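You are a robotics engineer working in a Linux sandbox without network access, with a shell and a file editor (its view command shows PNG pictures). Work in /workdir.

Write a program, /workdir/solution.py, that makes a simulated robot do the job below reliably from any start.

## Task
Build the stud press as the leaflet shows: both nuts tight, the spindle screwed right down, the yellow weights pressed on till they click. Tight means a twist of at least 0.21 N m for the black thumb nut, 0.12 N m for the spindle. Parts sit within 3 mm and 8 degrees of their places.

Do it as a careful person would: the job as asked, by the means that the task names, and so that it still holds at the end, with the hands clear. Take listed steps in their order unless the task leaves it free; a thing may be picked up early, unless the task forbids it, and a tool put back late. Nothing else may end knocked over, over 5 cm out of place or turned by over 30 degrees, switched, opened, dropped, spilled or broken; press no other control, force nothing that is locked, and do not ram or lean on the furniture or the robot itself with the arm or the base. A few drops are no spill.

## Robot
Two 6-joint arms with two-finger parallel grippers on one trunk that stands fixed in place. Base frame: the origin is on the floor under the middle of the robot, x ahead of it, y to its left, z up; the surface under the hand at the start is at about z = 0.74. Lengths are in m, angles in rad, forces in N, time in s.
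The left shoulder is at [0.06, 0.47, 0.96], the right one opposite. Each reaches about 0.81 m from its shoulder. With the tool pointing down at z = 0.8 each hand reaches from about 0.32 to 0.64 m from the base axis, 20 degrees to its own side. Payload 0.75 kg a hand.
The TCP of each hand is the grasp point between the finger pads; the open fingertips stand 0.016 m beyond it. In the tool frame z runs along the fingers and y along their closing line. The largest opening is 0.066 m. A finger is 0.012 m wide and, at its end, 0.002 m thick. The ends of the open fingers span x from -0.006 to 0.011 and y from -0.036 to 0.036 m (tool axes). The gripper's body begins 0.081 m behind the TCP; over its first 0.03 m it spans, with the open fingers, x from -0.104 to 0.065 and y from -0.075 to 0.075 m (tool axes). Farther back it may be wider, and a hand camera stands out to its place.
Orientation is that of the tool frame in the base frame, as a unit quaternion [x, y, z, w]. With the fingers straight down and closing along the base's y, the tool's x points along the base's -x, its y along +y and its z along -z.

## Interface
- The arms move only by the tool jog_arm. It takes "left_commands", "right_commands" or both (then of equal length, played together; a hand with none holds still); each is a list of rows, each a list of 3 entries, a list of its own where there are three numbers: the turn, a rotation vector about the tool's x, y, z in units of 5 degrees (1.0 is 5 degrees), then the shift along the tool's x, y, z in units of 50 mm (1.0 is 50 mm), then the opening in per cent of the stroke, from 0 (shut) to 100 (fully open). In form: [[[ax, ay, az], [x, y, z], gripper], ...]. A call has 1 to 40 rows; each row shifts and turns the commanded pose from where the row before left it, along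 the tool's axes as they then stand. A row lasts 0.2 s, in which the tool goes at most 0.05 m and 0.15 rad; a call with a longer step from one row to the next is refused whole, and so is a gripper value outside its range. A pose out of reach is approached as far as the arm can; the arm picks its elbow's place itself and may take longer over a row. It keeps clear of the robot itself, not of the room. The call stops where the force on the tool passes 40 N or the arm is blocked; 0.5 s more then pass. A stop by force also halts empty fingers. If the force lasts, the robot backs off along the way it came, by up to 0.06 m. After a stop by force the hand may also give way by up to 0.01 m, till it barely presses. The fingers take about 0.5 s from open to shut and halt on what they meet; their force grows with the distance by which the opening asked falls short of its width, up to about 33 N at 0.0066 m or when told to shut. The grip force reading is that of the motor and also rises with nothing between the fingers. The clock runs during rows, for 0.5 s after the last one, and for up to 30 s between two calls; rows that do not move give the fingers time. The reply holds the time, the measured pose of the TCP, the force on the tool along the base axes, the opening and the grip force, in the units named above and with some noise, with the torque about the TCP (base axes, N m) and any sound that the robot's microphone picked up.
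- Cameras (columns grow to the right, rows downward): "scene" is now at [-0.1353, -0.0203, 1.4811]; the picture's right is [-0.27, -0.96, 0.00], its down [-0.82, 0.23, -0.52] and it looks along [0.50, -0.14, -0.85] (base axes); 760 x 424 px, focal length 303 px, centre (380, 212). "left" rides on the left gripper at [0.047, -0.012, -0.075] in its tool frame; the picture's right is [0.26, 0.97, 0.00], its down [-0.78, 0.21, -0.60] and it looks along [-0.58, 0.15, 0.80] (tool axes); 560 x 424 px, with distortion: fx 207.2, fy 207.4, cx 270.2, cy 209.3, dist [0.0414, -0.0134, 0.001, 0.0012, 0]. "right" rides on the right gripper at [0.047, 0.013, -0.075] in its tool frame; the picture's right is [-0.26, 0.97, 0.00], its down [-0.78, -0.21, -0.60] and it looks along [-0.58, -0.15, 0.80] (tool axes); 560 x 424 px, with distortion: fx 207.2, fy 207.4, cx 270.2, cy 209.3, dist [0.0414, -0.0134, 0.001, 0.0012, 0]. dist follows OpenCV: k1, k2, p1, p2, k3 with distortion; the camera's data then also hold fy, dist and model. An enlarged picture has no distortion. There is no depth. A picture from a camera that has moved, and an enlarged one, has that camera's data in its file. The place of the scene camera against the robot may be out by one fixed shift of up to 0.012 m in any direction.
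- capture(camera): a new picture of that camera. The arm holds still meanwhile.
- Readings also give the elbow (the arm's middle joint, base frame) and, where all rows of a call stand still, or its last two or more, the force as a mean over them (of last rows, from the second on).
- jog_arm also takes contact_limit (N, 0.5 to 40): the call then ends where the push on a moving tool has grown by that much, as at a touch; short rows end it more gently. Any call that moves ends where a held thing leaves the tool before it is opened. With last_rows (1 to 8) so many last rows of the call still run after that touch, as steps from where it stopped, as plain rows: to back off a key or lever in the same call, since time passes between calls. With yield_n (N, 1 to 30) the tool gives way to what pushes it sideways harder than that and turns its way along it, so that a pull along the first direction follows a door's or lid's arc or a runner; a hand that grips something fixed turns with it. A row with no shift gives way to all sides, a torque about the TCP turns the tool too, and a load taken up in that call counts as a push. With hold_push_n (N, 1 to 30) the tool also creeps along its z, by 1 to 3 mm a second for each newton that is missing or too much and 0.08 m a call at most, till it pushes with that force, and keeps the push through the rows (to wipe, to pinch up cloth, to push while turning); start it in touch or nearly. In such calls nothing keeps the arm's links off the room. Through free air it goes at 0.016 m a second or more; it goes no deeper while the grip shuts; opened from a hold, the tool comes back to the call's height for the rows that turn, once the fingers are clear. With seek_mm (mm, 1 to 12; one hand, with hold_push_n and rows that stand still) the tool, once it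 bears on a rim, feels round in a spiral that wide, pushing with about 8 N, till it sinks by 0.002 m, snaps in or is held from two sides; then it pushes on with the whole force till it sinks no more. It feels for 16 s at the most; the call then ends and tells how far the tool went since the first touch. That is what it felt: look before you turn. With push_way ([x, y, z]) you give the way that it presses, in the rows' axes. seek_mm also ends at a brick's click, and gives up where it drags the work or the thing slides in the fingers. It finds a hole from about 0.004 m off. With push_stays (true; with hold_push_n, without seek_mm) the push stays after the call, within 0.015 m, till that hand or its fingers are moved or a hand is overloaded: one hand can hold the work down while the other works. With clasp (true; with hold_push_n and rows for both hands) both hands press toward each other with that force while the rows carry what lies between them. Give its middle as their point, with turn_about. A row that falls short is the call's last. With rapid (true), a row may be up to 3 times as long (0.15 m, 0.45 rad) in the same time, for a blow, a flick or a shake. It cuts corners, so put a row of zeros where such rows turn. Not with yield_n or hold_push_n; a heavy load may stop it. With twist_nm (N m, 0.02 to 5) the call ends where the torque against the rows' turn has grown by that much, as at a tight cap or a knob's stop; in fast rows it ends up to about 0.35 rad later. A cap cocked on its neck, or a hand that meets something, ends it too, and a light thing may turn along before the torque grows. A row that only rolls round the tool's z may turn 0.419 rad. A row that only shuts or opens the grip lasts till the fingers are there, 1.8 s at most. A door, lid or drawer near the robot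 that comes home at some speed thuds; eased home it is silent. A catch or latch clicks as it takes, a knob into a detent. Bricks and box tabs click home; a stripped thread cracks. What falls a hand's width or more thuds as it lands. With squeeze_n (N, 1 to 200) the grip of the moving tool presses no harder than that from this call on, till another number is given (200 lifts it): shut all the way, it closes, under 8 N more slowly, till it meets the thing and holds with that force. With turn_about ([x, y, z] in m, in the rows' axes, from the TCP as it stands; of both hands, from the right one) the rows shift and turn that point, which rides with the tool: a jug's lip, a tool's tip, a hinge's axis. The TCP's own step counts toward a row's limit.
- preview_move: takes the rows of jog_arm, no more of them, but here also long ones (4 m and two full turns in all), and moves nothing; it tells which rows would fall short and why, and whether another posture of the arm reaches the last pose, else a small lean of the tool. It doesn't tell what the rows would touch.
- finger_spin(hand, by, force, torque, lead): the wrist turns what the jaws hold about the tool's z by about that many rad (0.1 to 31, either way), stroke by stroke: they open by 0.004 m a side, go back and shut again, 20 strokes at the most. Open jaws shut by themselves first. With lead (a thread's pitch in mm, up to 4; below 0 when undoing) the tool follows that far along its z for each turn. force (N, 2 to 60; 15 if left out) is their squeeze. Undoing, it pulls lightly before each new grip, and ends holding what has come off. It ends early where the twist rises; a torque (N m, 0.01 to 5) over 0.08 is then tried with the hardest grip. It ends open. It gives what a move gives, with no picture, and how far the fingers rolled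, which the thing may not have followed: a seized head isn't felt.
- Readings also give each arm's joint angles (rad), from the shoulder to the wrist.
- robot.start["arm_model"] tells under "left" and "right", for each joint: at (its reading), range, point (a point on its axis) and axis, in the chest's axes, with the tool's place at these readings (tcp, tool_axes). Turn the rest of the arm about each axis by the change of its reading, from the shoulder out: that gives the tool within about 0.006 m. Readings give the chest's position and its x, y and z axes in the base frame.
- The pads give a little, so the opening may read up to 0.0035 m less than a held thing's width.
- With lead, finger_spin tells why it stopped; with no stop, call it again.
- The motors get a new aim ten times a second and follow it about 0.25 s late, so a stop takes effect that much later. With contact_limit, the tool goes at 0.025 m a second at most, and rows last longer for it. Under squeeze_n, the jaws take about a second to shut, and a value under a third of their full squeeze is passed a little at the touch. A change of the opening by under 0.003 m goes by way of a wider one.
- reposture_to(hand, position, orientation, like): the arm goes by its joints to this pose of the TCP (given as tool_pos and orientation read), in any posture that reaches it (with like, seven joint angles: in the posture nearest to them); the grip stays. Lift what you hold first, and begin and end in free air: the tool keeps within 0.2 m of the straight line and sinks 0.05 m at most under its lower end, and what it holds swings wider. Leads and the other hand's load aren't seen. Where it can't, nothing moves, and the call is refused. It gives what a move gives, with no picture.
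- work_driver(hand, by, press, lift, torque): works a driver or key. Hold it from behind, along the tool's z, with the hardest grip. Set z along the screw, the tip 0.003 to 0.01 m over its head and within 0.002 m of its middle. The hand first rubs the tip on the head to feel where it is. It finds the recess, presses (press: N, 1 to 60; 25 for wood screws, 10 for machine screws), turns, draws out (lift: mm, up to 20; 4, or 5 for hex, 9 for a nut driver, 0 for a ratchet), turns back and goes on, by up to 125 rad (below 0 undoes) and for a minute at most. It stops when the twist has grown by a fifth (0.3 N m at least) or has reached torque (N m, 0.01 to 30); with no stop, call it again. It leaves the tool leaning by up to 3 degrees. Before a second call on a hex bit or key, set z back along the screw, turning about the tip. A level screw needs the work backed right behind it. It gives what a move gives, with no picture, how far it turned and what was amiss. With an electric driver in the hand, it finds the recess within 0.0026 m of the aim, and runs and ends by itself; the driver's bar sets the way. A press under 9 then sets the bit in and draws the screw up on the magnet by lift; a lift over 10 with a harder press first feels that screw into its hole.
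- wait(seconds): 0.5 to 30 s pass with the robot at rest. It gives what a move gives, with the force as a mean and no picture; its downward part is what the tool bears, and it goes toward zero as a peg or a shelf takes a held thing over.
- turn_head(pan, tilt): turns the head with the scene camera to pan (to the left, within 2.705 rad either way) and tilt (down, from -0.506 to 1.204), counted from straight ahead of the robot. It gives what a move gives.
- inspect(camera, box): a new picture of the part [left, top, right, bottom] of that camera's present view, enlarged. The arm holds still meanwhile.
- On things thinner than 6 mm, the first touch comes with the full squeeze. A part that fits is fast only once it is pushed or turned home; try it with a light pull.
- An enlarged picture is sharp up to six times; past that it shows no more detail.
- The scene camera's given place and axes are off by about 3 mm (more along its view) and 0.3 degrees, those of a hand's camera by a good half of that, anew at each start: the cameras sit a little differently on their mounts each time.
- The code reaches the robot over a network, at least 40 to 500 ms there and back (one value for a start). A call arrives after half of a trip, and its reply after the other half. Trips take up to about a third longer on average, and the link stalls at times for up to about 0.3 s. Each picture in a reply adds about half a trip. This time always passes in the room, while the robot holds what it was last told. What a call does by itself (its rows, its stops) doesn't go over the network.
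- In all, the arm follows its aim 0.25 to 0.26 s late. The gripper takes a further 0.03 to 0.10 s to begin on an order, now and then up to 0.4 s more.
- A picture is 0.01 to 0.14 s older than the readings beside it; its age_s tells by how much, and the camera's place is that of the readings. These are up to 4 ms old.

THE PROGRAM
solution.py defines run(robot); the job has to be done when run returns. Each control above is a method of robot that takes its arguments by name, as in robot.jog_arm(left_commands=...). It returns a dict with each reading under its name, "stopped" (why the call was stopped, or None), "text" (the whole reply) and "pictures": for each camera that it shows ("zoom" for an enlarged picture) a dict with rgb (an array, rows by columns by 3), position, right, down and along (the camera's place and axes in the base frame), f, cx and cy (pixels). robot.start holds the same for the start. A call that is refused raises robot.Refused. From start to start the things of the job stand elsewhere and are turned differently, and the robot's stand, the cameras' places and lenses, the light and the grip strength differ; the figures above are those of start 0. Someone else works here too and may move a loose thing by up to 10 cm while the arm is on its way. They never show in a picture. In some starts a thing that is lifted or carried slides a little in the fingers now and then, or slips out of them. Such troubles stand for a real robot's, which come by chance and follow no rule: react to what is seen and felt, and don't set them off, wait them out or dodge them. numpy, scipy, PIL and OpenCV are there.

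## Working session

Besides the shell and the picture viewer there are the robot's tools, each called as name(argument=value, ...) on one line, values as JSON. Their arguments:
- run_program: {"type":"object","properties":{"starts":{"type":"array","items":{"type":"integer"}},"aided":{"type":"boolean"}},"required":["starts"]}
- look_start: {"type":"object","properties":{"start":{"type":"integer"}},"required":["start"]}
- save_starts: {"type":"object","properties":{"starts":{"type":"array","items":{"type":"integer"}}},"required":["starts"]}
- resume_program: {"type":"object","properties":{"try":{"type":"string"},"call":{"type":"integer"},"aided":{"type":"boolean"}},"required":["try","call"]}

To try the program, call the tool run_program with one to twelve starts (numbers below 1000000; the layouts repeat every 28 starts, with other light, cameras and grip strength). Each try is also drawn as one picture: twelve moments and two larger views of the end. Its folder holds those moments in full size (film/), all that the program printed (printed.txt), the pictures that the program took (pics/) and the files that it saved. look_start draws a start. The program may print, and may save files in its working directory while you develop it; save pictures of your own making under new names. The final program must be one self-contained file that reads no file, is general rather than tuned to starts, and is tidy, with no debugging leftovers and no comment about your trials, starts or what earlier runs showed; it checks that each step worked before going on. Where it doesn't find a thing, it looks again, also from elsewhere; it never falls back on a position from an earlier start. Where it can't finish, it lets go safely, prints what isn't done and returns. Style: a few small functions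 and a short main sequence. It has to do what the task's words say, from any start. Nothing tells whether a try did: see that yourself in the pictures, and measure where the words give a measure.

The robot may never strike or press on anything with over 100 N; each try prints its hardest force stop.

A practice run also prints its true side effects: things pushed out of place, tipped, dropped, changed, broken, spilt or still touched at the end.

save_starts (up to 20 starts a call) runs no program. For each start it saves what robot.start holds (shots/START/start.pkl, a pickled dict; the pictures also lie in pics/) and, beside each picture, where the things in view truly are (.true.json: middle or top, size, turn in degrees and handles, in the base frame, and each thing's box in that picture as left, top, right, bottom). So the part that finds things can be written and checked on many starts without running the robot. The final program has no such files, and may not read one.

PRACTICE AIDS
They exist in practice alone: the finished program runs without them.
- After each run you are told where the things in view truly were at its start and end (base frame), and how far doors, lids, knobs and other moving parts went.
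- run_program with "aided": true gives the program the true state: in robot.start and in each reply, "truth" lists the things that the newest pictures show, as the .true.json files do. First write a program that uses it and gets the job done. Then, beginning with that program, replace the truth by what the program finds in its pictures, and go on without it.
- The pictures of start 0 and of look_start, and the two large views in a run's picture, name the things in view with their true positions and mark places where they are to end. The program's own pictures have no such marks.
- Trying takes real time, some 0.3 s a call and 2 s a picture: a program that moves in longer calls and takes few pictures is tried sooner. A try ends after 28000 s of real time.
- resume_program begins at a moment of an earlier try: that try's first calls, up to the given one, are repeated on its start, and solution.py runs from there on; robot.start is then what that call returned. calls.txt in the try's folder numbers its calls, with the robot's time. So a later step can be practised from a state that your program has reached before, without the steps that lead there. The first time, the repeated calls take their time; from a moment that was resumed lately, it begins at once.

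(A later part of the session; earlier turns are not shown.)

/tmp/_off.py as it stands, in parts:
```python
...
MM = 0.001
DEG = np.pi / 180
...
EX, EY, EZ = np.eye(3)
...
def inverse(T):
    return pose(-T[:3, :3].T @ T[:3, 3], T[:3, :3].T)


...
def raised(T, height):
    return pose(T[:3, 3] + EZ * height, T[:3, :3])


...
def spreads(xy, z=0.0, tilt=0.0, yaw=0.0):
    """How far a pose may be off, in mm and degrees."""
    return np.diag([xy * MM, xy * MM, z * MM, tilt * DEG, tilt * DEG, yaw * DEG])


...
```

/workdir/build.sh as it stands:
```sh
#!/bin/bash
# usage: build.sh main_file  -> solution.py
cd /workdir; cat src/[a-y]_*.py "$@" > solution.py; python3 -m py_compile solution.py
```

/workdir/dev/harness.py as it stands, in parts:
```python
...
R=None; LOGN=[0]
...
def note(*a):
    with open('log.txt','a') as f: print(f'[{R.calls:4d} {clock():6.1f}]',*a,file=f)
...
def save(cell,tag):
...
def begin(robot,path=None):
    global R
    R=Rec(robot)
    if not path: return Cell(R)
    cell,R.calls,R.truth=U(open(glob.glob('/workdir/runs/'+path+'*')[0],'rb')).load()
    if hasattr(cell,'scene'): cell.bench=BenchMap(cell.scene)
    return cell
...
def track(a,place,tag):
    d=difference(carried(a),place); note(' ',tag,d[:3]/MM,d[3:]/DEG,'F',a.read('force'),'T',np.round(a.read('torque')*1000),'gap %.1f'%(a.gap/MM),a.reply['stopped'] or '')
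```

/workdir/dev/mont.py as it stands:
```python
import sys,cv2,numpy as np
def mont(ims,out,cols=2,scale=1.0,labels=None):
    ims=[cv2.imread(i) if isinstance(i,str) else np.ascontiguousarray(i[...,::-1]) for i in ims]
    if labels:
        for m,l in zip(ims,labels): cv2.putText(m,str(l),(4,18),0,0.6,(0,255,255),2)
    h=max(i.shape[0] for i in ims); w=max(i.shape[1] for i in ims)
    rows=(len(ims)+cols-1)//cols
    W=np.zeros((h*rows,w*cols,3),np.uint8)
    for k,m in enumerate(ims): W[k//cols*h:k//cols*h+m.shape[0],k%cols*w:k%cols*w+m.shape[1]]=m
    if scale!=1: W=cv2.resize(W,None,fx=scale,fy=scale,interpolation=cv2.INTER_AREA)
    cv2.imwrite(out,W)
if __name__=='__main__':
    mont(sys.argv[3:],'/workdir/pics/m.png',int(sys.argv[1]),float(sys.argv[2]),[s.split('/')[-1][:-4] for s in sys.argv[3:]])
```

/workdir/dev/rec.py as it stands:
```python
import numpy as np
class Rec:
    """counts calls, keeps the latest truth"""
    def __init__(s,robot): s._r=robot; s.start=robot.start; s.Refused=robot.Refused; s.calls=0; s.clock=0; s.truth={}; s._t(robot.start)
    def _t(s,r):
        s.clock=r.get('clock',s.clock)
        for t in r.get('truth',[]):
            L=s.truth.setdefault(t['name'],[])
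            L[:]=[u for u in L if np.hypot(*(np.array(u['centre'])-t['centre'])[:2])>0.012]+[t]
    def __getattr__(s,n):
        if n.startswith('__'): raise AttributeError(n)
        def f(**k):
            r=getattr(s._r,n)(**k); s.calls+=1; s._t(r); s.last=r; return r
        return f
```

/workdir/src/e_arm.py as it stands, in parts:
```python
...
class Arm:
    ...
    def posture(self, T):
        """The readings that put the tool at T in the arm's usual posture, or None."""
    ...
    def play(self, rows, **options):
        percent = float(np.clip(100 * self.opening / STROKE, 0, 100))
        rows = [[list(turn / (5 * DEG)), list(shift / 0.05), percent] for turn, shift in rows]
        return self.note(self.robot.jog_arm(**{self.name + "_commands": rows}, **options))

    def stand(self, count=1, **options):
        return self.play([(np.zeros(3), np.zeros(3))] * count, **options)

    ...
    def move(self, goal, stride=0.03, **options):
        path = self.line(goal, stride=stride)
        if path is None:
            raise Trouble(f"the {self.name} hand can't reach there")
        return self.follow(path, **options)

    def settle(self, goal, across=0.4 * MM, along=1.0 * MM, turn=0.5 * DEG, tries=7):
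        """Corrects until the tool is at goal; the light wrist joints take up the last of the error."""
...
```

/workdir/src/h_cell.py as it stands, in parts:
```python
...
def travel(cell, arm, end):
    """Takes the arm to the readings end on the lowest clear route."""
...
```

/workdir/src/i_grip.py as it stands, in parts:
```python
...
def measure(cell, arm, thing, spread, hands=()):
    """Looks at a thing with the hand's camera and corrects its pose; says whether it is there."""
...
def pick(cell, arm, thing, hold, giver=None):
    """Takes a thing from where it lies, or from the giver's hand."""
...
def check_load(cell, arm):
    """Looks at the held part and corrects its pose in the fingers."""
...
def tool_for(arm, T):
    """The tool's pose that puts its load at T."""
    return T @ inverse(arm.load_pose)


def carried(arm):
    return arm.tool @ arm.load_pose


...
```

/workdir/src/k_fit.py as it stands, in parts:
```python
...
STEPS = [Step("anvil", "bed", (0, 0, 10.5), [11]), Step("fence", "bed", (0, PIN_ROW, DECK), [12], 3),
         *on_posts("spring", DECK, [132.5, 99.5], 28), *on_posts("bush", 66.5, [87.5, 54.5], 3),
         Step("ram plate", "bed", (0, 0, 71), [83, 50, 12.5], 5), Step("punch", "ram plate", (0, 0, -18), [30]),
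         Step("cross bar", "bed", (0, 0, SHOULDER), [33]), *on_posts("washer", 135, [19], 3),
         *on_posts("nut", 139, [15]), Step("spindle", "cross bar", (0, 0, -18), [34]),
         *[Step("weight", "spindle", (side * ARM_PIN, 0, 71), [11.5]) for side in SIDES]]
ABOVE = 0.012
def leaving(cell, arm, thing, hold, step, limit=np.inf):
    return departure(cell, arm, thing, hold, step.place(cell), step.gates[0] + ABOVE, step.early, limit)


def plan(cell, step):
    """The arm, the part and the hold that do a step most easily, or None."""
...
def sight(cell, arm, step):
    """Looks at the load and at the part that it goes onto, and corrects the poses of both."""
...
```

```bash
cd /workdir && cut -c1-190 runs/017_start13/log.txt
```

```text
[  94  147.8] [311.1   -4.17 740.  ] 166.16320870557686
[  94  147.8] STEP anvil left 0.0
[  97  162.9] measure anvil [481.25 190.83 771.  ] lean 0.0 d [0.11 0.02 0.  ] [0. 0. 0.] q 0.58 c 0.72/0.72
[ 100  165.6] measure anvil [481.18 190.79 771.  ] lean 0.0 d [-0.07 -0.05  0.  ] [0. 0. 0.] q 0.59 c 0.72/0.72
[ 105  169.9] measure anvil [481.09 190.8  770.7 ] lean 0.0 d [-0.09  0.01 -0.3 ] [-0.02  0.    0.  ] q 0.66 c 0.69/0.69
[ 109  177.3] load anvil [309.1   -4.74 777.51] lean 0.6 d [0.01 0.01 0.13] [ 0.01  0.22 -0.  ] q 0.60 
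[ 110  177.3] base bed [311.22  -3.71 740.  ] lean 0.0 d [0.12 0.47 0.  ] [ 0.    0.   -0.26] q 0.52 c 0.00/0.00
[ 115  184.1]   over 11.0 True [ 0.05 -0.15 13.18] [ 0.06 -0.19 -0.11] F [ 0.8 -2.  -0.6] T [-20. -40. -90.] gap 22.7 
[ 116  186.1]   down [-0.19  1.09  6.04] [ 0.22  0.09 -0.1 ] F [-1.5  0.7  1.5] T [-20. -50.  30.] gap 22.7 
[ 117  187.6]   seat [ 0.58 -0.29 -0.14] [-0.08 -0.07  0.22] F [0.  0.6 8.2] T [100. 160. -10.] gap 22.7 
[ 122  191.0] measure anvil [311.39  -4.08 751.77] lean 0.3 d [ 0.17 -0.37  1.27] [ 0.05 -0.25  0.  ] q 0.52 c 0.74/0.74
[ 122  191.0] saved s0
[ 122  191.0] STEP fence left 0.0
[ 125  195.4] measure fence [278.98 142.44 740.  ] lean 0.0 d [-0.7   1.21  0.  ] [0.   0.   0.05] q 0.64 c 0.94/1.00
[ 128  198.2] measure fence [279.16 142.41 740.  ] lean 0.0 d [ 0.18 -0.03  0.  ] [0.   0.   0.07] q 0.62 c 0.63/1.00
[ 132  201.5] measure fence [279.21 142.56 739.88] lean 0.2 d [ 0.05  0.14 -0.12] [0.02 0.18 0.18] q 0.70 c 0.51/0.92
[ 137  214.7] load fence [295.71 -43.88 781.03] lean 0.8 d [-0.17  0.    0.16] [ 0.13 -0.24 -0.15] q 0.65 
[ 138  214.7] base bed [310.76  -3.85 740.  ] lean 0.0 d [-0.46 -0.14  0.  ] [0.   0.   0.06] q 0.51 c 0.00/0.00
[ 140  218.3]   over 12.0 True [ 0.25  0.43 13.6 ] [ 0.01 -0.25 -0.23] F [-0.2  1.1  0.2] T [ 40.  60. -70.] gap 17.0 
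[ 141  220.1]   down [ 1.27 -0.78  5.11] [-0.32  0.03  0.38] F [-2.4  4.9  1.1] T [ 50. -20.   0.] gap 17.0 
[ 142  221.7]   seat [ 1.12 -0.3   0.62] [-0.28 -0.38 -0.22] F [ 1.  -1.4  6.2] T [ 80. 250.  50.] gap 17.0 
[ 147  225.3] measure fence [300.2  -46.88 761.61] lean 0.6 d [ 0.12 -0.34  0.11] [ 0.53  0.13 -0.08] q 0.61 c 0.69/0.97
[ 147  225.3] saved s1
[ 147  225.3] STEP spring right -29.999999999999996
[ 151  246.9] measure spring [ 417.73 -197.98  740.  ] lean 0.0 d [-0.63  0.35  0.  ] [0. 0. 0.] q 0.59 c 1.00/1.00
[ 154  249.7] measure spring [ 417.25 -198.2   740.  ] lean 0.0 d [-0.48 -0.22  0.  ] [0. 0. 0.] q 0.66 c 0.99/0.99
[ 162  256.9] measure spring [ 417.9  -197.72  739.78] lean 0.5 d [ 0.65  0.47 -0.22] [-0.04 -0.48  0.  ] q 0.68 c 0.99/0.99
[ 166  263.3] load spring [365.02 -18.51 905.26] lean 0.3 d [-0.11 -0.02  0.06] [ 0.04 -0.13 -0.03] q 0.74 
[ 167  263.3] base bed [310.74  -3.45 740.  ] lean 0.0 d [-0.02  0.4   0.  ] [0.   0.   0.16] q 0.54 c 0.00/0.00
[ 173  271.1]   over 132.5 False [  1.37  -0.86 135.31] [-0.02 -0.02 -0.03] F [-1.2 -1.5 -2.4] T [20.  0.  0.] gap 24.9 
[ 174  273.1]   down [ -0.34   1.75 129.18] [ 0.38 -0.33 -0.13] F [1.3 1.2 1.1] T [-40.  50.  40.] gap 24.9 
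[ 175  292.3]   seek [ 1.22  2.8  99.95] [-0.02 -1.27 -0.99] F [ -5.1 -10.2  10.3] T [-350.   30.   50.] gap 24.9 
[ 175  292.3] clock: 292.3
left_tool_pos: [0.2384, 0.4782, 1.103]
left_orientation: [0.034, 0.999, 0.018, 0.015]
left_force: [0.7, -0.6, 0.4]
left_mean force: [0.36, -0.02, 0.18]
left_torque: [0.01, -0.01, -0.03]
left_finger_gap: 0.0261
left_grasp_force: 0.1
left_joint angles: [-0.007, -0.602, 0.0, 1.967, -0.037,
[ 180  297.8]   over 99.5 True [  0.71  -0.17 101.28] [-0.33 -0.45  0.33] F [ 0.5 -0.3  0.1] T [ 20.   0. -10.] gap 24.9 
[ 181  299.6]   down [ 1.31 -0.72 90.09] [-0.12  0.08 -0.15] F [1.1 0.1 2.3] T [   0. -100.   50.] gap 24.9 
[ 182  303.2]   seat [ 1.33 -0.24  0.06] [-0.16 -0.58 -0.19] F [-0.9 -1.9  8. ] T [-70.  70. -10.] gap 24.9 
[ 187  309.1] measure spring [367.09 -18.06 761.08] lean 0.2 d [ 0.05 -0.69 -0.42] [-0.06 -0.21 -0.  ] q 0.71 c 0.30/0.30
[ 187  309.1] saved s2
[ 187  309.1] STEP spring right -29.999999999999996
[ 190  318.5] measure spring [ 393.38 -258.35  740.  ] lean 0.0 d [-0.54  0.57  0.  ] [0. 0. 0.] q 0.58 c 1.00/1.00
[ 193  321.3] measure spring [ 393.19 -258.46  740.  ] lean 0.0 d [-0.19 -0.12  0.  ] [0. 0. 0.] q 0.59 c 1.00/1.00
[ 197  324.6] measure spring [ 394.03 -259.08  739.71] lean 0.6 d [ 0.84 -0.62 -0.29] [-0.49 -0.29  0.  ] q 0.68 c 0.99/0.99
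[ 201  334.4] load spring [255.73   9.35 903.2 ] lean 0.3 d [ 0.04 -0.02  0.03] [ 0.03 -0.06 -0.01] q 0.70 
[ 202  334.4] base bed [311.    -4.15 740.  ] lean 0.0 d [ 0.26 -0.7   0.  ] [0.   0.   0.23] q 0.58 c 0.00/0.00
[ 208  342.1]   over 132.5 False [  0.82   1.02 134.88] [-0.22 -0.36  0.18] F [ 0.   1.6 -0.4] T [-50.  20.  10.] gap 24.6 
[ 209  344.1]   down [ -0.07  -0.36 126.76] [ 0.08  0.09 -0.19] F [-0.2  0.9  1.2] T [-50.  40.  10.] gap 24.6 
[ 212  347.7]   over 99.5 True [ -0.04   0.62 101.55] [0.26 0.22 0.31] F [ 0.5  1.4 -1.7] T [-60.  30. -20.] gap 24.6 
[ 213  349.6]   down [-0.16  1.17 94.98] [ 0.24 -0.01  0.05] F [1.  0.9 1.7] T [-50.  40.   0.] gap 24.6 
[ 214  353.5]   seat [-0.02  1.29  0.47] [ 0.54  0.11 -0.07] F [ 0.1 -3.4  7.4] T [-200.   10.  -50.] gap 24.6 
[ 219  359.1] measure spring [254.71   9.84 761.01] lean 0.2 d [ 0.07  0.31 -0.49] [0.18 0.1  0.  ] q 0.59 c 0.27/0.27
[ 219  359.1] saved s3
[ 219  359.1] STEP bush right 0.0
[ 222  368.6] measure bush [ 507.54 -233.77  740.  ] lean 0.0 d [-0.37  0.51  0.  ] [0. 0. 0.] q 0.56 c 0.76/1.00
[ 225  371.4] measure bush [ 507.42 -233.41  740.  ] lean 0.0 d [-0.12  0.36  0.  ] [0. 0. 0.] q 0.53 c 0.88/1.00
[ 232  377.8] measure bush [ 506.87 -234.39  740.32] lean 1.5 d [-0.54 -0.97  0.32] [-0.62 -1.37  0.  ] q 0.54 c 0.76/0.88
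[ 236  385.1] load bush [367.41 -14.84 914.47] lean 0.6 d [ 0.28  0.16 -0.74] [ 0.26  0.12 -0.01] q 0.55 
[ 237  385.1] base bed [311.4   -3.68 740.  ] lean 0.0 d [0.4  0.47 0.  ] [ 0.   0.  -0.2] q 0.50 c 0.00/0.00
[ 243  393.2]   over 87.5 False [ 0.22 -0.12 92.41] [-0.09 -0.06 -0.16] F [-2.6 -5.6 -1.3] T [ 10. -70. -30.] gap 18.7 
[ 244  395.2]   down [-1.45 -1.29 76.94] [-0.21  0.25  0.19] F [0.8 2.  1.2] T [-40. -40. -30.] gap 18.7 
[ 250  401.7]   over 54.5 False [ 1.43 -0.79 57.59] [-0.24 -0.4  -0.06] F [-0.3  0.1 -1.6] T [ 50. -10. -70.] gap 18.7 
[ 251  403.7]   down [ 0.32  0.28 50.81] [ 0.2  -0.17  0.2 ] F [-0.8 -2.2  1.9] T [-130.   50.    0.] gap 18.7 
[ 252  406.3]   seat [0.4  0.64 1.16] [0.24 0.02 0.01] F [-1.  -2.8  9.5] T [-240.  110.   10.] gap 18.7 
[ 257  411.0] measure bush [367.19 -18.84 805.92] lean 0.5 d [-0.52 -1.28 -0.58] [-0.45 -0.24 -0.  ] q 0.64 c 0.31/0.41
[ 257  411.0] saved s4
[ 257  411.0] STEP bush right 7.499999999999999
[ 260  418.0] measure bush [ 314.02 -296.72  740.  ] lean 0.0 d [-0.19  0.53  0.  ] [0. 0. 0.] q 0.63 c 0.65/1.00
[ 263  420.8] measure bush [ 313.88 -296.74  740.  ] lean 0.0 d [-0.14 -0.02  0.  ] [0. 0. 0.] q 0.55 c 0.71/1.00
[ 267  424.4] measure bush [ 313.85 -296.36  739.81] lean 1.3 d [-0.03  0.38 -0.19] [-0.86 -1.03  0.  ] q 0.59 c 0.65/0.88
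[ 271  431.4] load bush [253.74   8.74 904.73] lean 0.9 d [0.03 0.01 0.03] [ 0.01  0.33 -0.  ] q 0.55 
[ 272  431.4] base bed [311.76  -3.86 740.  ] lean 0.0 d [ 0.36 -0.18  0.  ] [ 0.    0.   -0.15] q 0.62 c 0.00/0.00
[ 277  438.3]   over 87.5 True [-0.37  0.22 91.14] [ 0.09  0.65 -0.  ] F [-1.5 -1.5 -2.2] T [-10. -60. -40.] gap 19.1 
[ 278  440.3]   down [ 1.9   0.08 81.62] [ 0.24 -0.12 -0.21] F [0.9 0.8 0.7] T [-40.  20.  10.] gap 19.1 
[ 279  441.9]   over 54.5 True [ 0.15 -0.07 58.04] [ 0.09  0.18 -0.15] F [1.2 0.8 0.9] T [-50. -10. -40.] gap 19.1 
[ 280  443.9]   down [ 0.53  0.19 47.76] [-0.05  0.03  0.37] F [0.5 0.3 1.9] T [-30.   0. -40.] gap 19.1 
[ 281  446.5]   seat [0.36 0.51 0.24] [ 0.36 -0.18 -0.3 ] F [0.2 0.6 7.1] T [-180.   30.    0.] gap 19.1 
[ 286  451.3] measure bush [255.38   9.6  807.46] lean 0.6 d [-0.1  -0.57  0.96] [-0.07 -0.55 -0.  ] q 0.68 c 0.31/0.35
[ 286  451.3] saved s5
[ 286  451.3] STEP ram plate left 7.499999999999999
[ 290  462.2] measure ram plate [306.81 436.63 740.  ] lean 0.0 d [0.3  0.38 0.  ] [ 0.    0.   -0.02] q 0.76 c 0.89/0.90
[ 293  465.0] measure ram plate [306.87 436.55 740.  ] lean 0.0 d [ 0.06 -0.08  0.  ] [ 0.    0.   -0.04] q 0.73 c 0.81/0.88
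[ 298  469.6] measure ram plate [307.44 436.86 739.96] lean 0.3 d [ 0.57  0.31 -0.04] [ 0.31 -0.01  0.26] q 0.75 c 0.81/0.87
[ 302  480.3] load ram plate [311.6   -3.59 900.44] lean 1.0 d [-0.32  0.08  0.41] [ 0.02 -0.43  0.08] q 0.64 
[ 303  480.3] base bed [310.87  -4.39 740.  ] lean 0.0 d [-0.88 -0.53  0.  ] [0.   0.   0.36] q 0.59 c 0.00/0.00
[ 306  485.0]   over 83.0 True [ 0.59 -0.09 86.56] [ 0.06 -0.41  0.02] F [ 1.1 -3.4 -1.9] T [ 20.  30. -70.] gap 37.9 
[ 307  487.0]   down [ 1.71 -0.26 80.91] [-0.62 -0.09  0.27] F [-0.1 -0.5 -0.9] T [ 0.  0. 60.] gap 37.9 
[ 308  508.7]   seek [0.67 1.48 2.51] [-1.2  -0.49  0.32] F [ 1.4 -4.1  1. ] T [-40. -10. -60.] gap 37.9 
[ 308  508.7] clock: 508.7
left_tool_pos: [0.3105, -0.0054, 0.8327]
left_orientation: [0.979, -0.178, 0.099, 0.006]
left_force: [1.4, -4.1, 1.0]
left_mean force: [-0.67, -0.53, 3.82]
left_torque: [-0.04, -0.01, -0.06]
left_finger_gap: 0.0379
left_grasp_force: 21.9
left_joint angles: [1.143, 0.698, 0.0, 1.297, -0.
[ 313  515.1]   over 50.0 True [-0.14  0.31 51.8 ] [ 0.17  0.16 -0.09] F [-1.9  3.6 -0.7] T [-70.  60.  20.] gap 37.9 
[ 314  516.9]   down [ 1.14 -1.1  45.33] [-0.33 -0.23  0.3 ] F [ 0.3 -0.2 -0.5] T [ 70.  20. -30.] gap 37.9 
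[ 320  523.8]   over 12.5 False [-0.15 -1.41 15.24] [-0.39  0.07  0.06] F [-1.   1.1 -1.6] T [50.  0. 30.] gap 37.9 
[ 321  525.8]   down [ 0.56 -1.71  9.14] [-0.51 -0.08  0.25] F [-1.   1.5  1.6] T [  70. -130.   20.] gap 37.9 
[ 322  535.6]   seek [0.51 1.15 0.15] [-1.07  1.32  0.29] F [-0.6 -0.2  2. ] T [  40. -200.   40.] gap 37.9 stopped in row 5 (left hand): it sank and bears again, or is held from two sides; 
[ 322  535.6] clock: 535.6
left_tool_pos: [0.3111, -0.0054, 0.8302]
left_orientation: [0.98, -0.178, 0.084, 0.007]
left_force: [-0.6, -0.2, 2.0]
left_mean force: [-1.63, 2.24, 6.93]
left_torque: [0.04, -0.2, 0.04]
left_finger_gap: 0.0379
left_grasp_force: 22.0
left_joint angles: [1.133, 0.712, 0.0, 1.274, -0.148,
[ 323  537.0]   seat [ 1.53 -1.22  2.5 ] [-0.42  0.36  0.14] F [-1.8  5.  -0.8] T [-20.  20. -30.] gap 37.9 
[ 328  541.6] measure ram plate [311.41  -5.37 811.19] lean 0.3 d [ 0.53 -0.98  0.19] [ 0.08  0.31 -0.38] q 0.65 c 0.78/0.78
[ 328  541.6] saved s6
[ 328  541.6] STEP punch left 52.5
[ 332  553.9] measure punch [449.77 233.01 749.68] lean 88.7 d [ 3.88  0.33 -1.55] [ 0.1  -2.73 -1.31] q 0.43 c 0.48/0.96
[ 335  556.7] measure punch [449.43 233.24 750.77] lean 89.4 d [-0.34  0.23  1.08] [ 0.03 -0.75  0.08] q 0.40 c 0.46/0.98
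[ 341  562.0] measure punch [449.89 232.33 750.97] lean 89.4 d [ 0.46 -0.91  0.2 ] [ 0.03  0.05 -0.  ] q 0.57 c 0.41/0.96
[ 345  573.2] load punch [309.09  -6.7  832.67] lean 1.1 d [-1.45  0.21  1.6 ] [-0.09 -0.32 -0.12] q 0.52 
[ 346  573.2] base ram plate [311.62  -5.24 811.02] lean 0.3 d [ 0.22  0.13 -0.17] [-0.17 -0.06 -0.04] q 0.64 c 0.00/0.00
[ 352  580.7]   over 30.0 False [-1.05 -1.64 32.44] [-0.   -0.08 -0.63] F [-0.1 -1.4 -1.4] T [ 20. -10.  80.] gap 20.9 
[ 353  582.7]   down [-0.18 -1.7  27.28] [-0.51 -0.3  -0.16] F [ 0.  -3.3  1.9] T [ 70. 130. 210.] gap 20.9 
[ 354  593.3]   seek [-0.13 -0.99 17.78] [-0.29 -0.48  0.16] F [-1.5 -4.9  3.7] T [ 70. 110. 230.] gap 20.9 
[ 354  593.3] clock: 593.3
left_tool_pos: [0.2949, -0.0085, 0.8578]
left_orientation: [0.847, -0.282, 0.44, 0.095]
left_force: [-1.5, -4.9, 3.7]
left_mean force: [-1.85, -3.28, 3.83]
left_torque: [0.07, 0.11, 0.23]
left_finger_gap: 0.0209
left_grasp_force: 21.9
left_joint angles: [1.332, 0.515, 0.0, 1.855, -1.55,
[ 355  594.3]   seat [-0.11 -0.99 17.7 ] [-0.27 -0.51  0.13] F [-1.4 -4.4  2.4] T [ 70.  80. 240.] gap 20.9 
[ 360  598.0] measure punch [309.94  -5.78 793.41] lean 0.5 d [-1.6  -0.51  0.39] [ 0.53 -0.02  0.  ] q 0.44 c 0.00/0.00
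[ 360  598.0] saved s7
[ 360  598.0] STEP cross bar left 0.0
[ 363  605.5] measure cross bar [343.9  284.03 740.  ] lean 0.0 d [ 0.2  -0.24  0.  ] [0.   0.   0.22] q 0.56 c 0.75/0.88
[ 366  608.2] measure cross bar [343.96 284.2  740.  ] lean 0.0 d [0.06 0.17 0.  ] [ 0.    0.   -0.11] q 0.51 c 0.67/0.81
[ 372  613.6] measure cross bar [343.81 284.39 739.64] lean 0.6 d [-0.15  0.19 -0.36] [ 0.08  0.63 -0.1 ] q 0.59 c 0.66/0.81
[ 376  622.1] load cross bar [309.89  -2.81 899.48] lean 1.5 d [-0.35  0.18  0.92] [ 0.06 -1.13  0.25] q 0.55 
[ 377  622.1] base bed [310.8   -4.71 740.  ] lean 0.0 d [-0.07 -0.31  0.  ] [0.   0.   0.27] q 0.40 c 0.00/0.00
[ 383  629.7]   over 33.0 False [-0.33  1.14 34.87] [ 0.49 -0.07  0.03] F [-0.3  1.7 -4.6] T [  0. -20. -10.] gap 31.9 
[ 384  631.5]   down [ 0.48  0.77 25.24] [-0.    0.16 -0.04] F [ 0.9 -0.3 -2.6] T [60. 10. 20.] gap 31.9 
[ 385  633.5]   seat [ 0.64  0.44 -0.17] [ 0.09 -0.2   0.24] F [ 1.  -0.4  7.9] T [ 230.  180. -210.] gap 31.9 
[ 390  637.3] measure cross bar [310.39  -4.34 860.77] lean 0.6 d [-0.41  0.36 -0.23] [0.17 0.61 0.03] q 0.56 c 0.26/0.33
[ 390  637.3] saved s8
[ 390  637.3] STEP washer right 0.0
[ 394  654.3] measure washer [ 298.18 -225.96  753.  ] lean 0.0 d [0.43 0.25 0.  ] [0. 0. 0.] q 0.52 c 0.69/0.69
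[ 397  657.0] measure washer [ 298.29 -226.02  753.  ] lean 0.0 d [ 0.11 -0.05  0.  ] [0. 0. 0.] q 0.57 c 0.31/0.31
[ 402  661.3] measure washer [ 298.13 -226.45  752.81] lean 1.2 d [-0.16 -0.43 -0.19] [ 0.14 -1.2  -0.  ] q 0.60 c 0.56/0.56
[ 406  668.2] load washer [358.56 -19.43 896.64] lean 1.2 d [-0.26 -0.    0.47] [-0.2  -0.08 -0.01] q 0.51 
[ 407  668.2] base bed [311.29  -3.99 740.  ] lean 0.0 d [0.49 0.71 0.  ] [ 0.    0.   -0.38] q 0.48 c 0.00/0.00
[ 413  676.0]   over 19.0 False [ 1.    0.61 21.45] [ 0.16 -0.37  0.05] F [0.7 0.3 0.7] T [-10.  60.  20.] gap 21.2 
[ 414  678.0]   down [ 0.11 -0.7   9.27] [-0.09  0.04 -0.13] F [2.5 2.4 1.6] T [-50.  20.  20.] gap 21.2 
[ 415  679.4]   seat [-0.19 -0.44  5.15] [-0.15 -0.   -0.03] F [1.8 0.9 1.3] T [10. 20.  0.] gap 21.2 
[ 420  683.0] measure washer [367.33 -18.19 875.1 ] lean 0.3 d [-0.29 -0.42  0.1 ] [-0.17 -0.31  0.  ] q 0.63 c 0.25/0.25
[ 420  683.0] saved s9
[ 420  683.0] STEP washer right 7.499999999999999
[ 423  692.1] measure washer [ 244.07 -238.29  753.  ] lean 0.0 d [0.58 0.62 0.  ] [0. 0. 0.] q 0.54 c 0.81/0.81
[ 426  694.8] measure washer [ 243.87 -238.55  753.  ] lean 0.0 d [-0.2  -0.26  0.  ] [0. 0. 0.] q 0.63 c 0.75/0.75
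[ 430  698.1] measure washer [ 243.23 -238.39  752.96] lean 1.2 d [-0.63  0.16 -0.04] [-0.24 -1.17  0.  ] q 0.64 c 0.69/0.69
[ 434  704.9] load washer [252.92   6.24 901.08] lean 0.4 d [-0.19 -0.03  0.33] [-0.05 -0.08 -0.01] q 0.54 
[ 435  704.9] base bed [311.64  -4.15 740.  ] lean 0.0 d [ 0.36 -0.15  0.  ] [ 0.    0.   -0.31] q 0.64 c 0.00/0.00
[ 441  712.5]   over 19.0 False [ 0.75  0.84 21.05] [ 0.23 -0.21 -0.09] F [0.7 2.4 0.4] T [50. 10. 20.] gap 21.2 
[ 442  714.5]   down [-0.6  -0.19 12.39] [0.18 0.15 0.21] F [-0.3 -2.3  0.6] T [ 50. -30. -20.] gap 21.2 
[ 443  716.1]   seat [1.11 0.32 5.16] [ 0.05 -0.24 -0.36] F [0.5 0.5 1.9] T [-50.  40.  50.] gap 21.2 
[ 448  719.7] measure washer [256.13  10.14 875.2 ] lean 0.2 d [0.76 0.21 0.2 ] [-0.14 -0.09  0.  ] q 0.71 c 0.00/0.00
[ 448  719.7] saved s10
```

View /workdir/runs/017_start13/film.png

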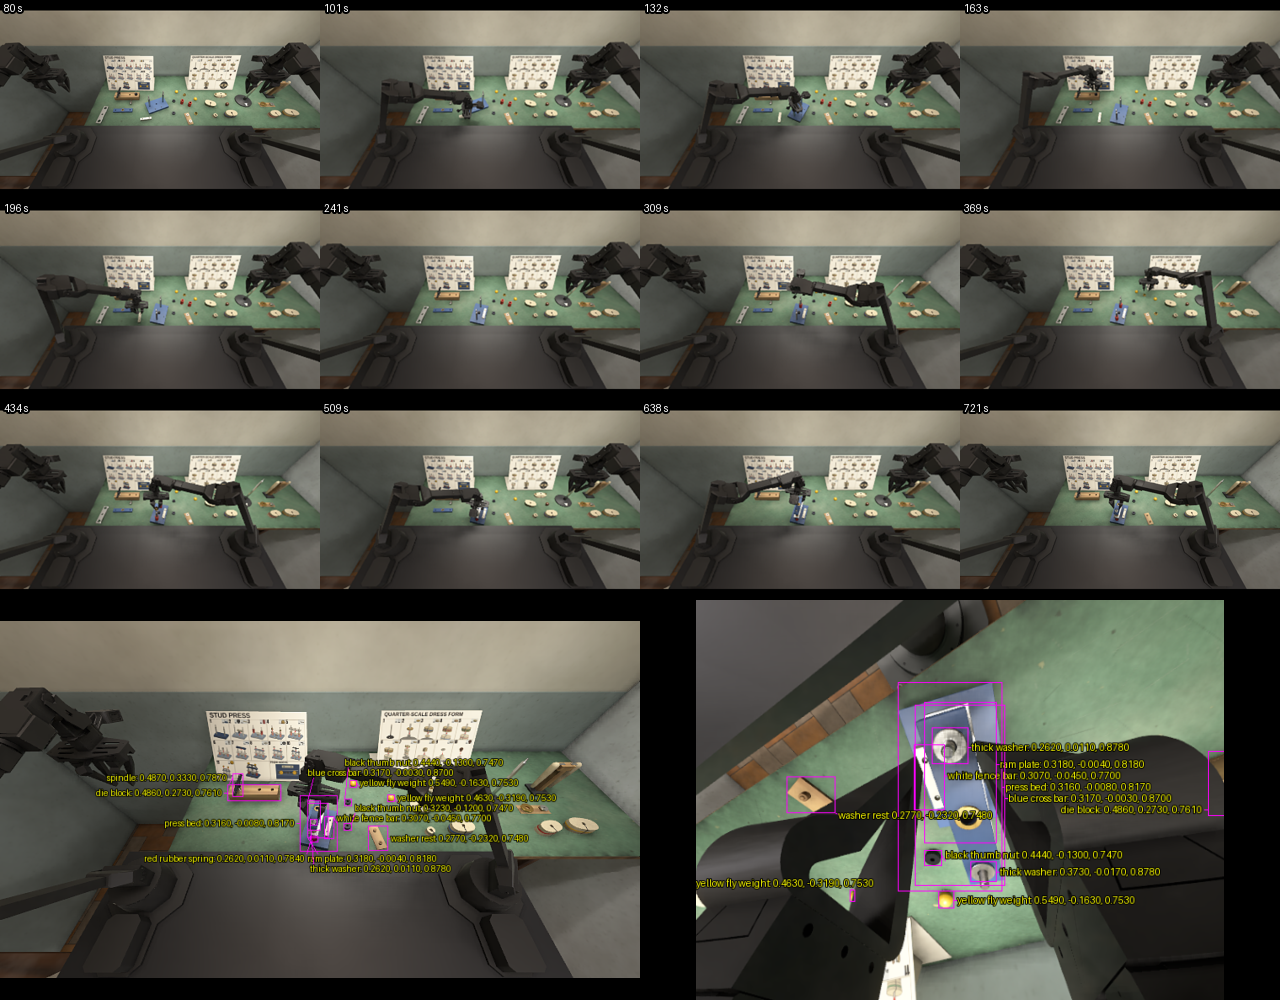

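```bash
cd /workdir && cat >> dev/harness.py <<'E'
def said(a): return ' | '.join(l for l in a.reply['text'].split('\n') if not l.startswith(('left_','right_','chest','head','clock')))[:400]
E
cat > dev/x8.py <<'E'
def run(robot):
    cell=begin(robot,'017_start13/state_0448')
    step=STEPS[11]
    arm,thing,hold=plan(cell,step)
    pick(cell,arm,thing,hold)
    goal = leaving(cell, arm, thing, arm.hold, step)[1]
    on_seat = inverse(step.place(cell)) @ goal
    travel(cell, arm, arm.posture(tool_for(arm, raised(step.place(cell) @ on_seat, step.gates[0] + ABOVE))))
    sight(cell, arm, step)
    place = step.place(cell) @ on_seat; gate=step.gates[0]
    arm.move(tool_for(arm, raised(place, gate + 4 * MM)), stride=0.008, still=1)
    ok = arm.settle(tool_for(arm, raised(place, gate + 2 * MM)), 0.5 * MM, 1.5 * MM, 0.8 * DEG, 5)
    track(arm, place, f"over {ok}")
    for k in range(2):
        arm.move(tool_for(arm, raised(place, gate - 5 * MM)), stride=0.003, still=2)
        track(arm, place, "down"); note(said(arm))
    save(cell,'nut_on')
    arm.stand(5, hold_push_n=6, seek_mm=3)
    track(arm, place, "seek"); note(said(arm))
    for k in range(3):
        arm.play([(EZ*0.3,np.zeros(3))]*3,hold_push_n=5)
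        track(arm, place, "turn"); note(said(arm), arm.q[5])
    check_load(cell,arm); track(arm, place, "looked")
    save(cell,'nut_started')
    thing.T=carried(arm)
    for k in range(5):
        arm.note(R.finger_spin(hand=arm.name,by=12.56,lead=1.25,torque=0.28))
        track(arm, place, "spin"); note(said(arm), arm.q[5])
        T=thing.T
        measure(cell,arm,thing,spreads(1,4,1,0)); note('nut height',(thing.T[2,3]-place[2,3])/MM)
        save(cell,'spin')
        if 'twist' in said(arm) or 'tight' in said(arm): break
E
./build.sh dev/harness.py dev/x8.py
```

```text
(no output)
```

resume_program(try="017_start13", call=448)

```text
start 13: the program ran to its end; ended at 1087 s after 47 calls; force stops 1, the hardest at 42 N; side effects: press washer1 is still touched; press nut1 is still touched; picture: runs/018_start13/film.png
truly, at the start (base frame, m): press bed middle [0.397, 0.015, 0.817], turned 113.0 degrees; black anvil die middle [0.487, 0.193, 0.783], turned -90.0 degrees; white fence bar middle [0.273, 0.095, 0.748], turned 98.0 degrees; ram plate middle [0.312, 0.439, 0.746], turned -6.0 degrees; steel punch die middle [0.43, 0.234, 0.751], turned -88.0 degrees; blue cross bar middle [0.35, 0.286, 0.748], turned -89.0 degrees; red rubber spring middle [0.401, -0.257, 0.762], turned -158.0 degrees; brass guide bush middle [0.321, -0.296, 0.748], turned -115.0 degrees; thick washer middle [0.251, -0.238, 0.755], turned -77.0 degrees; red rubber spring middle [0.425, -0.197, 0.762], turned 113.0 degrees; brass guide bush middle [0.515, -0.233, 0.748], turned 81.0 degrees; thick washer middle [0.305, -0.225, 0.755], turned -77.0 degrees; black thumb nut middle [0.323, -0.12, 0.747], turned -137.0 degrees; black thumb nut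 middle [0.444, -0.13, 0.747], turned 48.0 degrees; spindle middle [0.487, 0.333, 0.787], turned 0.0 degrees; yellow fly weight middle [0.463, -0.319, 0.753], turned -62.0 degrees
truly, at the end (base frame, m): press bed middle [0.316, -0.009, 0.817], turned 166.0 degrees; white fence bar middle [0.307, -0.045, 0.77], turned -14.0 degrees; ram plate middle [0.317, -0.003, 0.818], turned 166.0 degrees; steel punch die middle [0.318, -0.003, 0.819], turned 110.0 degrees; blue cross bar middle [0.35, 0.286, 0.748], turned -89.0 degrees; red rubber spring middle [0.261, 0.011, 0.784], turned -23.0 degrees; brass guide bush middle [0.262, 0.011, 0.815], turned -107.0 degrees; thick washer middle [0.262, 0.011, 0.864], turned -105.0 degrees; red rubber spring middle [0.373, -0.017, 0.784], turned 128.0 degrees; brass guide bush middle [0.374, -0.017, 0.815], turned 53.0 degrees; thick washer middle [0.373, -0.016, 0.864], turned 99.0 degrees; black thumb nut middle [0.323, -0.12, 0.747], turned -137.0 degrees; black thumb nut middle [0.374, -0.017, 0.891], turned -1.0 degrees; spindle middle [0.487, 0.333, 0.787], turned 0.0 degrees; yellow fly weight middle [0.463, -0.319, 0.753], turned -62.0 degrees; yellow fly weight middle [0.549, -0.163, 0.753], turned 127.0 degrees
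```

```bash
cd /workdir && cut -c1-420 runs/018_start13/log.txt; cat runs/018_start13/printed.txt | tail
```

```text
[ 451  723.2] measure nut [ 437.54 -131.54  740.  ] lean 0.0 d [0.97 0.28 0.  ] [0. 0. 0.] q 0.48 c 0.88/1.00
[ 454  726.0] measure nut [ 437.1  -131.69  740.  ] lean 0.0 d [-0.44 -0.15  0.  ] [0. 0. 0.] q 0.51 c 0.88/1.00
[ 461  732.3] measure nut [ 437.68 -130.11  740.23] lean 0.3 d [0.58 1.59 0.23] [-0.34 -0.    0.  ] q 0.48 c 0.88/0.95
[ 465  738.4] load nut [366.31 -18.22 905.75] lean 5.3 d [-1.96 -0.38  1.55] [ 0.55 -4.55  0.02] q 0.46 
[ 466  738.4] base bed [311.46  -3.4  740.  ] lean 0.0 d [-0.18  0.74  0.  ] [0.   0.   0.09] q 0.51 c 0.00/0.00
[ 472  746.3]   over False [-1.51 -1.72 16.15] [-0.16  0.69 -0.08] F [-2.6 -3.7 -2.1] T [ 30. -70. -60.] gap 26.5 
[ 473  748.1]   down [ 1.22  0.03 12.25] [ 0.11 -0.23  0.1 ] F [-0.6 -1.7  2.8] T [-40.  40.   0.] gap 26.5 
[ 473  748.1] right joints allow a turn about the tool's z of: [1.745, -4.189] | stops so far: 1, the hardest at 42 N
[ 474  749.5]   down [ 1.14 -1.16  7.41] [-0.33 -0.06 -0.33] F [-0.3 -4.7 -0.3] T [ 70. -90.  30.] gap 26.5 
[ 474  749.5] right joints allow a turn about the tool's z of: [1.745, -4.189] | stops so far: 1, the hardest at 42 N
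[ 474  749.5] saved nut_on
[ 475  767.1]   seek [ 1.14 -0.57  4.06] [ 0.28 -0.66 -2.55] F [ 1.8 -1.5  6.8] T [ 40. -90.  60.] gap 26.6 
[ 475  767.1] right joints allow a turn about the tool's z of: [1.745, -4.189] | the right tool went since the first touch: [-0.0003, -0.0001, -0.0018] | stops so far: 1, the hardest at 42 N
[ 476  768.5]   turn [-0.48 -2.02  2.96] [ -4.03   1.88 -53.83] F [-2.6 -6.5  6.2] T [ 150. -270.   90.] gap 26.5 
[ 476  768.5] right joints allow a turn about the tool's z of: [0.873, -5.236] | stops so far: 1, the hardest at 42 N 2.161582939945654
[ 477  770.0]   turn [-2.7  -1.94  2.4 ] [  -7.99    3.79 -104.54] F [-1.4 -4.1  5.4] T [-120. -200.   80.] gap 26.6 
[ 477  770.0] right joints allow a turn about the tool's z of: [0.0, -6.109] | stops so far: 1, the hardest at 42 N 3.0544093488640707
[ 478  770.9]   turn [-2.71 -1.9   2.4 ] [  -8.      3.82 -104.8 ] F [-0.7 -3.9  6.5] T [-160. -130.   90.] gap 26.6 
[ 478  770.9] right hand out of reach, approached as far as the arm can: row 1 (row 1: joint 6 at its end (1 is at the shoulder); short by 0.0 m and 0.297 rad) | right joints allow a turn about the tool's z of: [0.0, -6.109] | stops so far: 1, the hardest at 42 N 3.0589655727065814
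[ 480  770.9] load nut [364.89 -19.53 883.79] lean 7.3 d [-0.65 -0.41 -2.44] [-0.33  0.52  0.04] q 0.52 
[ 480  770.9]   looked [-2.86 -2.13  4.79] [  -7.48    3.8  -104.97] F [-0.7 -3.9  6.5] T [-160. -130.   90.] gap 26.6 
[ 480  770.9] saved nut_started
[ 481  842.8]   spin [-1.27  1.63  0.35] [  -8.51    4.77 -105.03] F [-1.5 -1.6  0.3] T [ 10. -70.  20.] gap 65.9 
[ 481  842.8] stops so far: 1, the hardest at 42 N | fingers rolled: 2.915 | strokes: 4 3.055869425410014
[ 483  842.8] measure nut [364.84 -19.16 883.74] lean 6.5 d [-0.06  0.37 -0.05] [ 0.54 -0.73 -0.  ] q 0.46 c 0.59/0.66
[ 483  842.8] nut height 4.743252948867127
[ 483  842.8] saved spin
[ 484  913.2]   spin [-0.1   2.31  8.44] [  -9.19    4.49 -104.68] F [3.6 5.4 0.5] T [-10.  20.  40.] gap 65.9 
[ 484  913.2] stops so far: 1, the hardest at 42 N | fingers rolled: 4.765 | strokes: 4 3.054163878935102
[ 486  913.2] measure nut [365.53 -18.92 883.35] lean 5.5 d [ 0.7   0.25 -0.39] [ 0.3  -0.93 -0.  ] q 0.48 c 0.54/0.59
[ 486  913.2] nut height 4.349562224224002
[ 486  913.2] saved spin
[ 487  970.9]   spin [ -4.02  -0.05 -15.42] [ -10.1     5.06 -105.29] F [2.  4.5 1.8] T [-80. -20. -20.] gap 22.8 the arm has no room for the strokes
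[ 487  970.9] stops so far: 1, the hardest at 42 N | fingers rolled: 4.992 | strokes: 7 | stopped: the arm has no room for the strokes 3.057289573142444
[ 489  970.9] measure nut [365.29 -19.48 882.09] lean 4.4 d [-0.25 -0.56 -1.26] [ 0.01 -1.13 -0.  ] q 0.49 c 0.39/0.46
[ 489  970.9] nut height 3.085665698353668
[ 489  970.9] saved spin
[ 490 1076.0]   spin [ -2.48   4.38 -16.74] [  -9.77    5.26 -105.05] F [2.2 3.1 1. ] T [-60. -10.  40.] gap 65.8 
[ 490 1076.0] stops so far: 1, the hardest at 42 N | fingers rolled: 4.538 | strokes: 5 3.053580083972341
[ 492 1076.0] measure nut [366.83 -18.78 882.45] lean 2.6 d [1.54 0.7  0.36] [ 0.08 -1.8  -0.  ] q 0.50 c 0.56/0.66
[ 492 1076.0] nut height 3.448915441108258
[ 492 1076.0] saved spin
[ 493 1085.6]   spin [ -2.28   2.6  -20.36] [  -9.84    4.73 -105.42] F [-0.2  2.1 -1. ] T [-200. -340.  -10.] gap 23.4 the jaws are shut, and hold nothing
[ 493 1085.6] stops so far: 1, the hardest at 42 N | fingers rolled: 0.0 | strokes: 0 | stopped: the jaws are shut, and hold nothing 3.0612756433148314
[ 495 1085.6] measure nut [366.77 -19.13 882.32] lean 2.0 d [-0.06 -0.36 -0.13] [-0.2  -0.64  0.  ] q 0.50 c 0.46/0.56
[ 495 1085.6] nut height 3.317831317629971
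[ 495 1085.6] saved spin
```

```bash
cd /workdir && head -5 runs/017_start13/calls.txt | cut -c1-200; tail -3 runs/017_start13/calls.txt | cut -c1-200; wc -l runs/01[678]_start13/calls.txt; sed -n '355,380p' runs/017_start13/calls.txt | cut -c1-200; echo; sed -n '355,380p' runs/018_start13/calls.txt | cut -c1-200; ls runs/018_start13 runs/018_start13/film
```

```text
1 2.5 s jog_arm
2 4.7 s jog_arm
3 6.1 s turn_head
4 6.2 s capture
5 6.7 s inspect
446 719.7 s jog_arm
447 720.0 s capture
448 720.5 s inspect
   88 runs/016_start13/calls.txt
  448 runs/017_start13/calls.txt
  495 runs/018_start13/calls.txt
 1031 total
355 594.3 s jog_arm
356 595.5 s jog_arm
357 596.5 s jog_arm
358 598.0 s jog_arm
359 598.3 s capture
360 598.9 s inspect
361 605.5 s jog_arm
362 605.8 s capture
363 606.3 s inspect
364 608.2 s jog_arm
365 608.5 s capture
366 609.0 s inspect
367 610.2 s jog_arm
368 611.3 s jog_arm
369 612.5 s jog_arm
370 613.6 s jog_arm
371 613.9 s capture
372 614.4 s inspect
373 616.2 s jog_arm
374 622.1 s jog_arm
375 622.4 s capture
376 623.0 s inspect
377 623.4 s inspect
378 624.8 s jog_arm
379 625.8 s jog_arm
380 626.8 s jog_arm

355 590.0 s jog_arm
356 591.2 s jog_arm
357 592.2 s jog_arm
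358 593.8 s jog_arm
359 594.1 s capture
360 594.6 s inspect
361 601.3 s jog_arm
362 601.4 s capture
363 601.9 s inspect
364 604.0 s jog_arm
365 604.3 s capture
366 604.8 s inspect
367 606.5 s jog_arm
368 607.5 s jog_arm
369 608.6 s jog_arm
370 609.8 s jog_arm
371 610.1 s capture
372 610.6 s inspect
373 612.4 s jog_arm
374 618.3 s jog_arm
375 618.6 s capture
376 619.1 s inspect
377 619.6 s inspect
378 621.0 s jog_arm
379 622.0 s jog_arm
380 623.0 s jog_arm
runs/018_start13:
calls.txt
film
film.png
log.txt
pics
printed.txt
solution.py
state_0474_nut_on.pkl
state_0480_nut_started.pkl
state_0483_spin.pkl
state_0486_spin.pkl
state_0489_spin.pkl
state_0492_spin.pkl
state_0495_spin.pkl
v0451_measure_nut.jpg
v0454_measure_nut.jpg
v0461_measure_nut.jpg
v0465_load_nut.jpg
v0466_base_bed.jpg
v0480_load_nut.jpg
v0483_measure_nut.jpg
v0486_measure_nut.jpg
v0489_measure_nut.jpg
v0492_measure_nut.jpg
v0495_measure_nut.jpg

runs/018_start13/film:
00_147s.png
01_182s.png
02_224s.png
03_266s.png
04_323s.png
05_385s.png
06_429s.png
07_505s.png
08_601s.png
09_704s.png
10_913s.png
11_1087s.png
```

View /workdir/runs/018_start13/film.png

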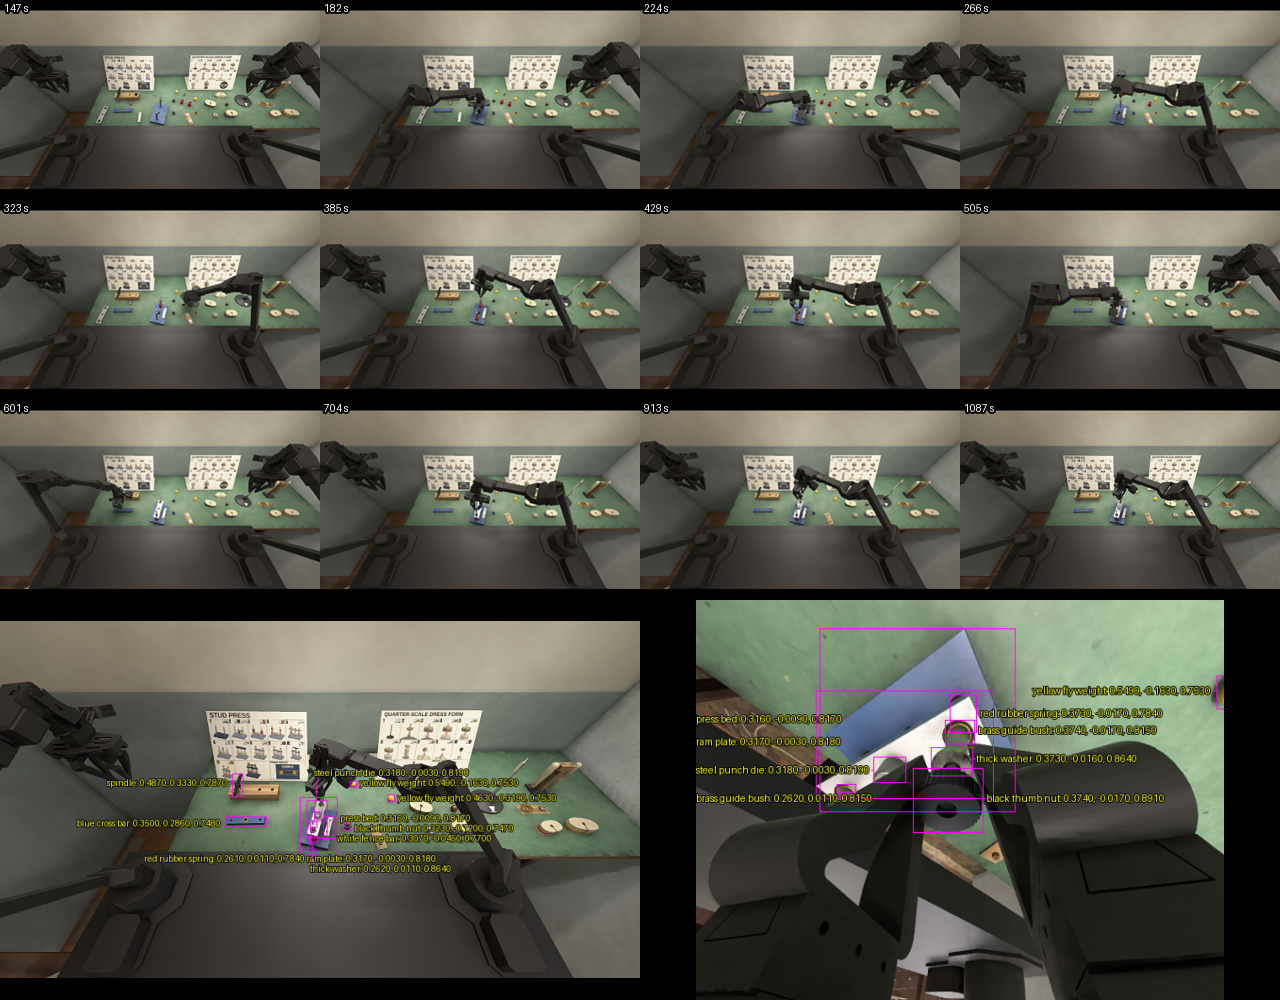

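```bash
cd /workdir && paste runs/017_start13/calls.txt runs/018_start13/calls.txt | awk '{d=$2-$6; if (NR<449 && (d-p>0.25||p-d>0.25)) print $0, d; p=d}' | head -20; python3 dev/mont.py 2 0.65 runs/018_start13/v046[15]*.jpg runs/018_start13/v048[03]*.jpg
```

```text
89 148.3 s inspect	89 148.0 s inspect 0.3
170 268.2 s jog_arm	170 266.4 s jog_arm 1.8
183 304.7 s jog_arm	183 302.2 s jog_arm 2.5
199 334.4 s jog_arm	199 331.6 s jog_arm 2.8
274 435.4 s jog_arm	274 431.5 s jog_arm 3.9
295 468.4 s jog_arm	295 465.2 s jog_arm 3.2
322 535.6 s jog_arm	322 529.6 s jog_arm 6
354 593.3 s jog_arm	354 589.1 s jog_arm 4.2
367 610.2 s jog_arm	367 606.5 s jog_arm 3.7
382 628.8 s jog_arm	382 625.2 s jog_arm 3.6
390 638.2 s inspect	390 634.4 s inspect 3.8
444 717.3 s jog_arm	444 713.5 s jog_arm 3.8
```

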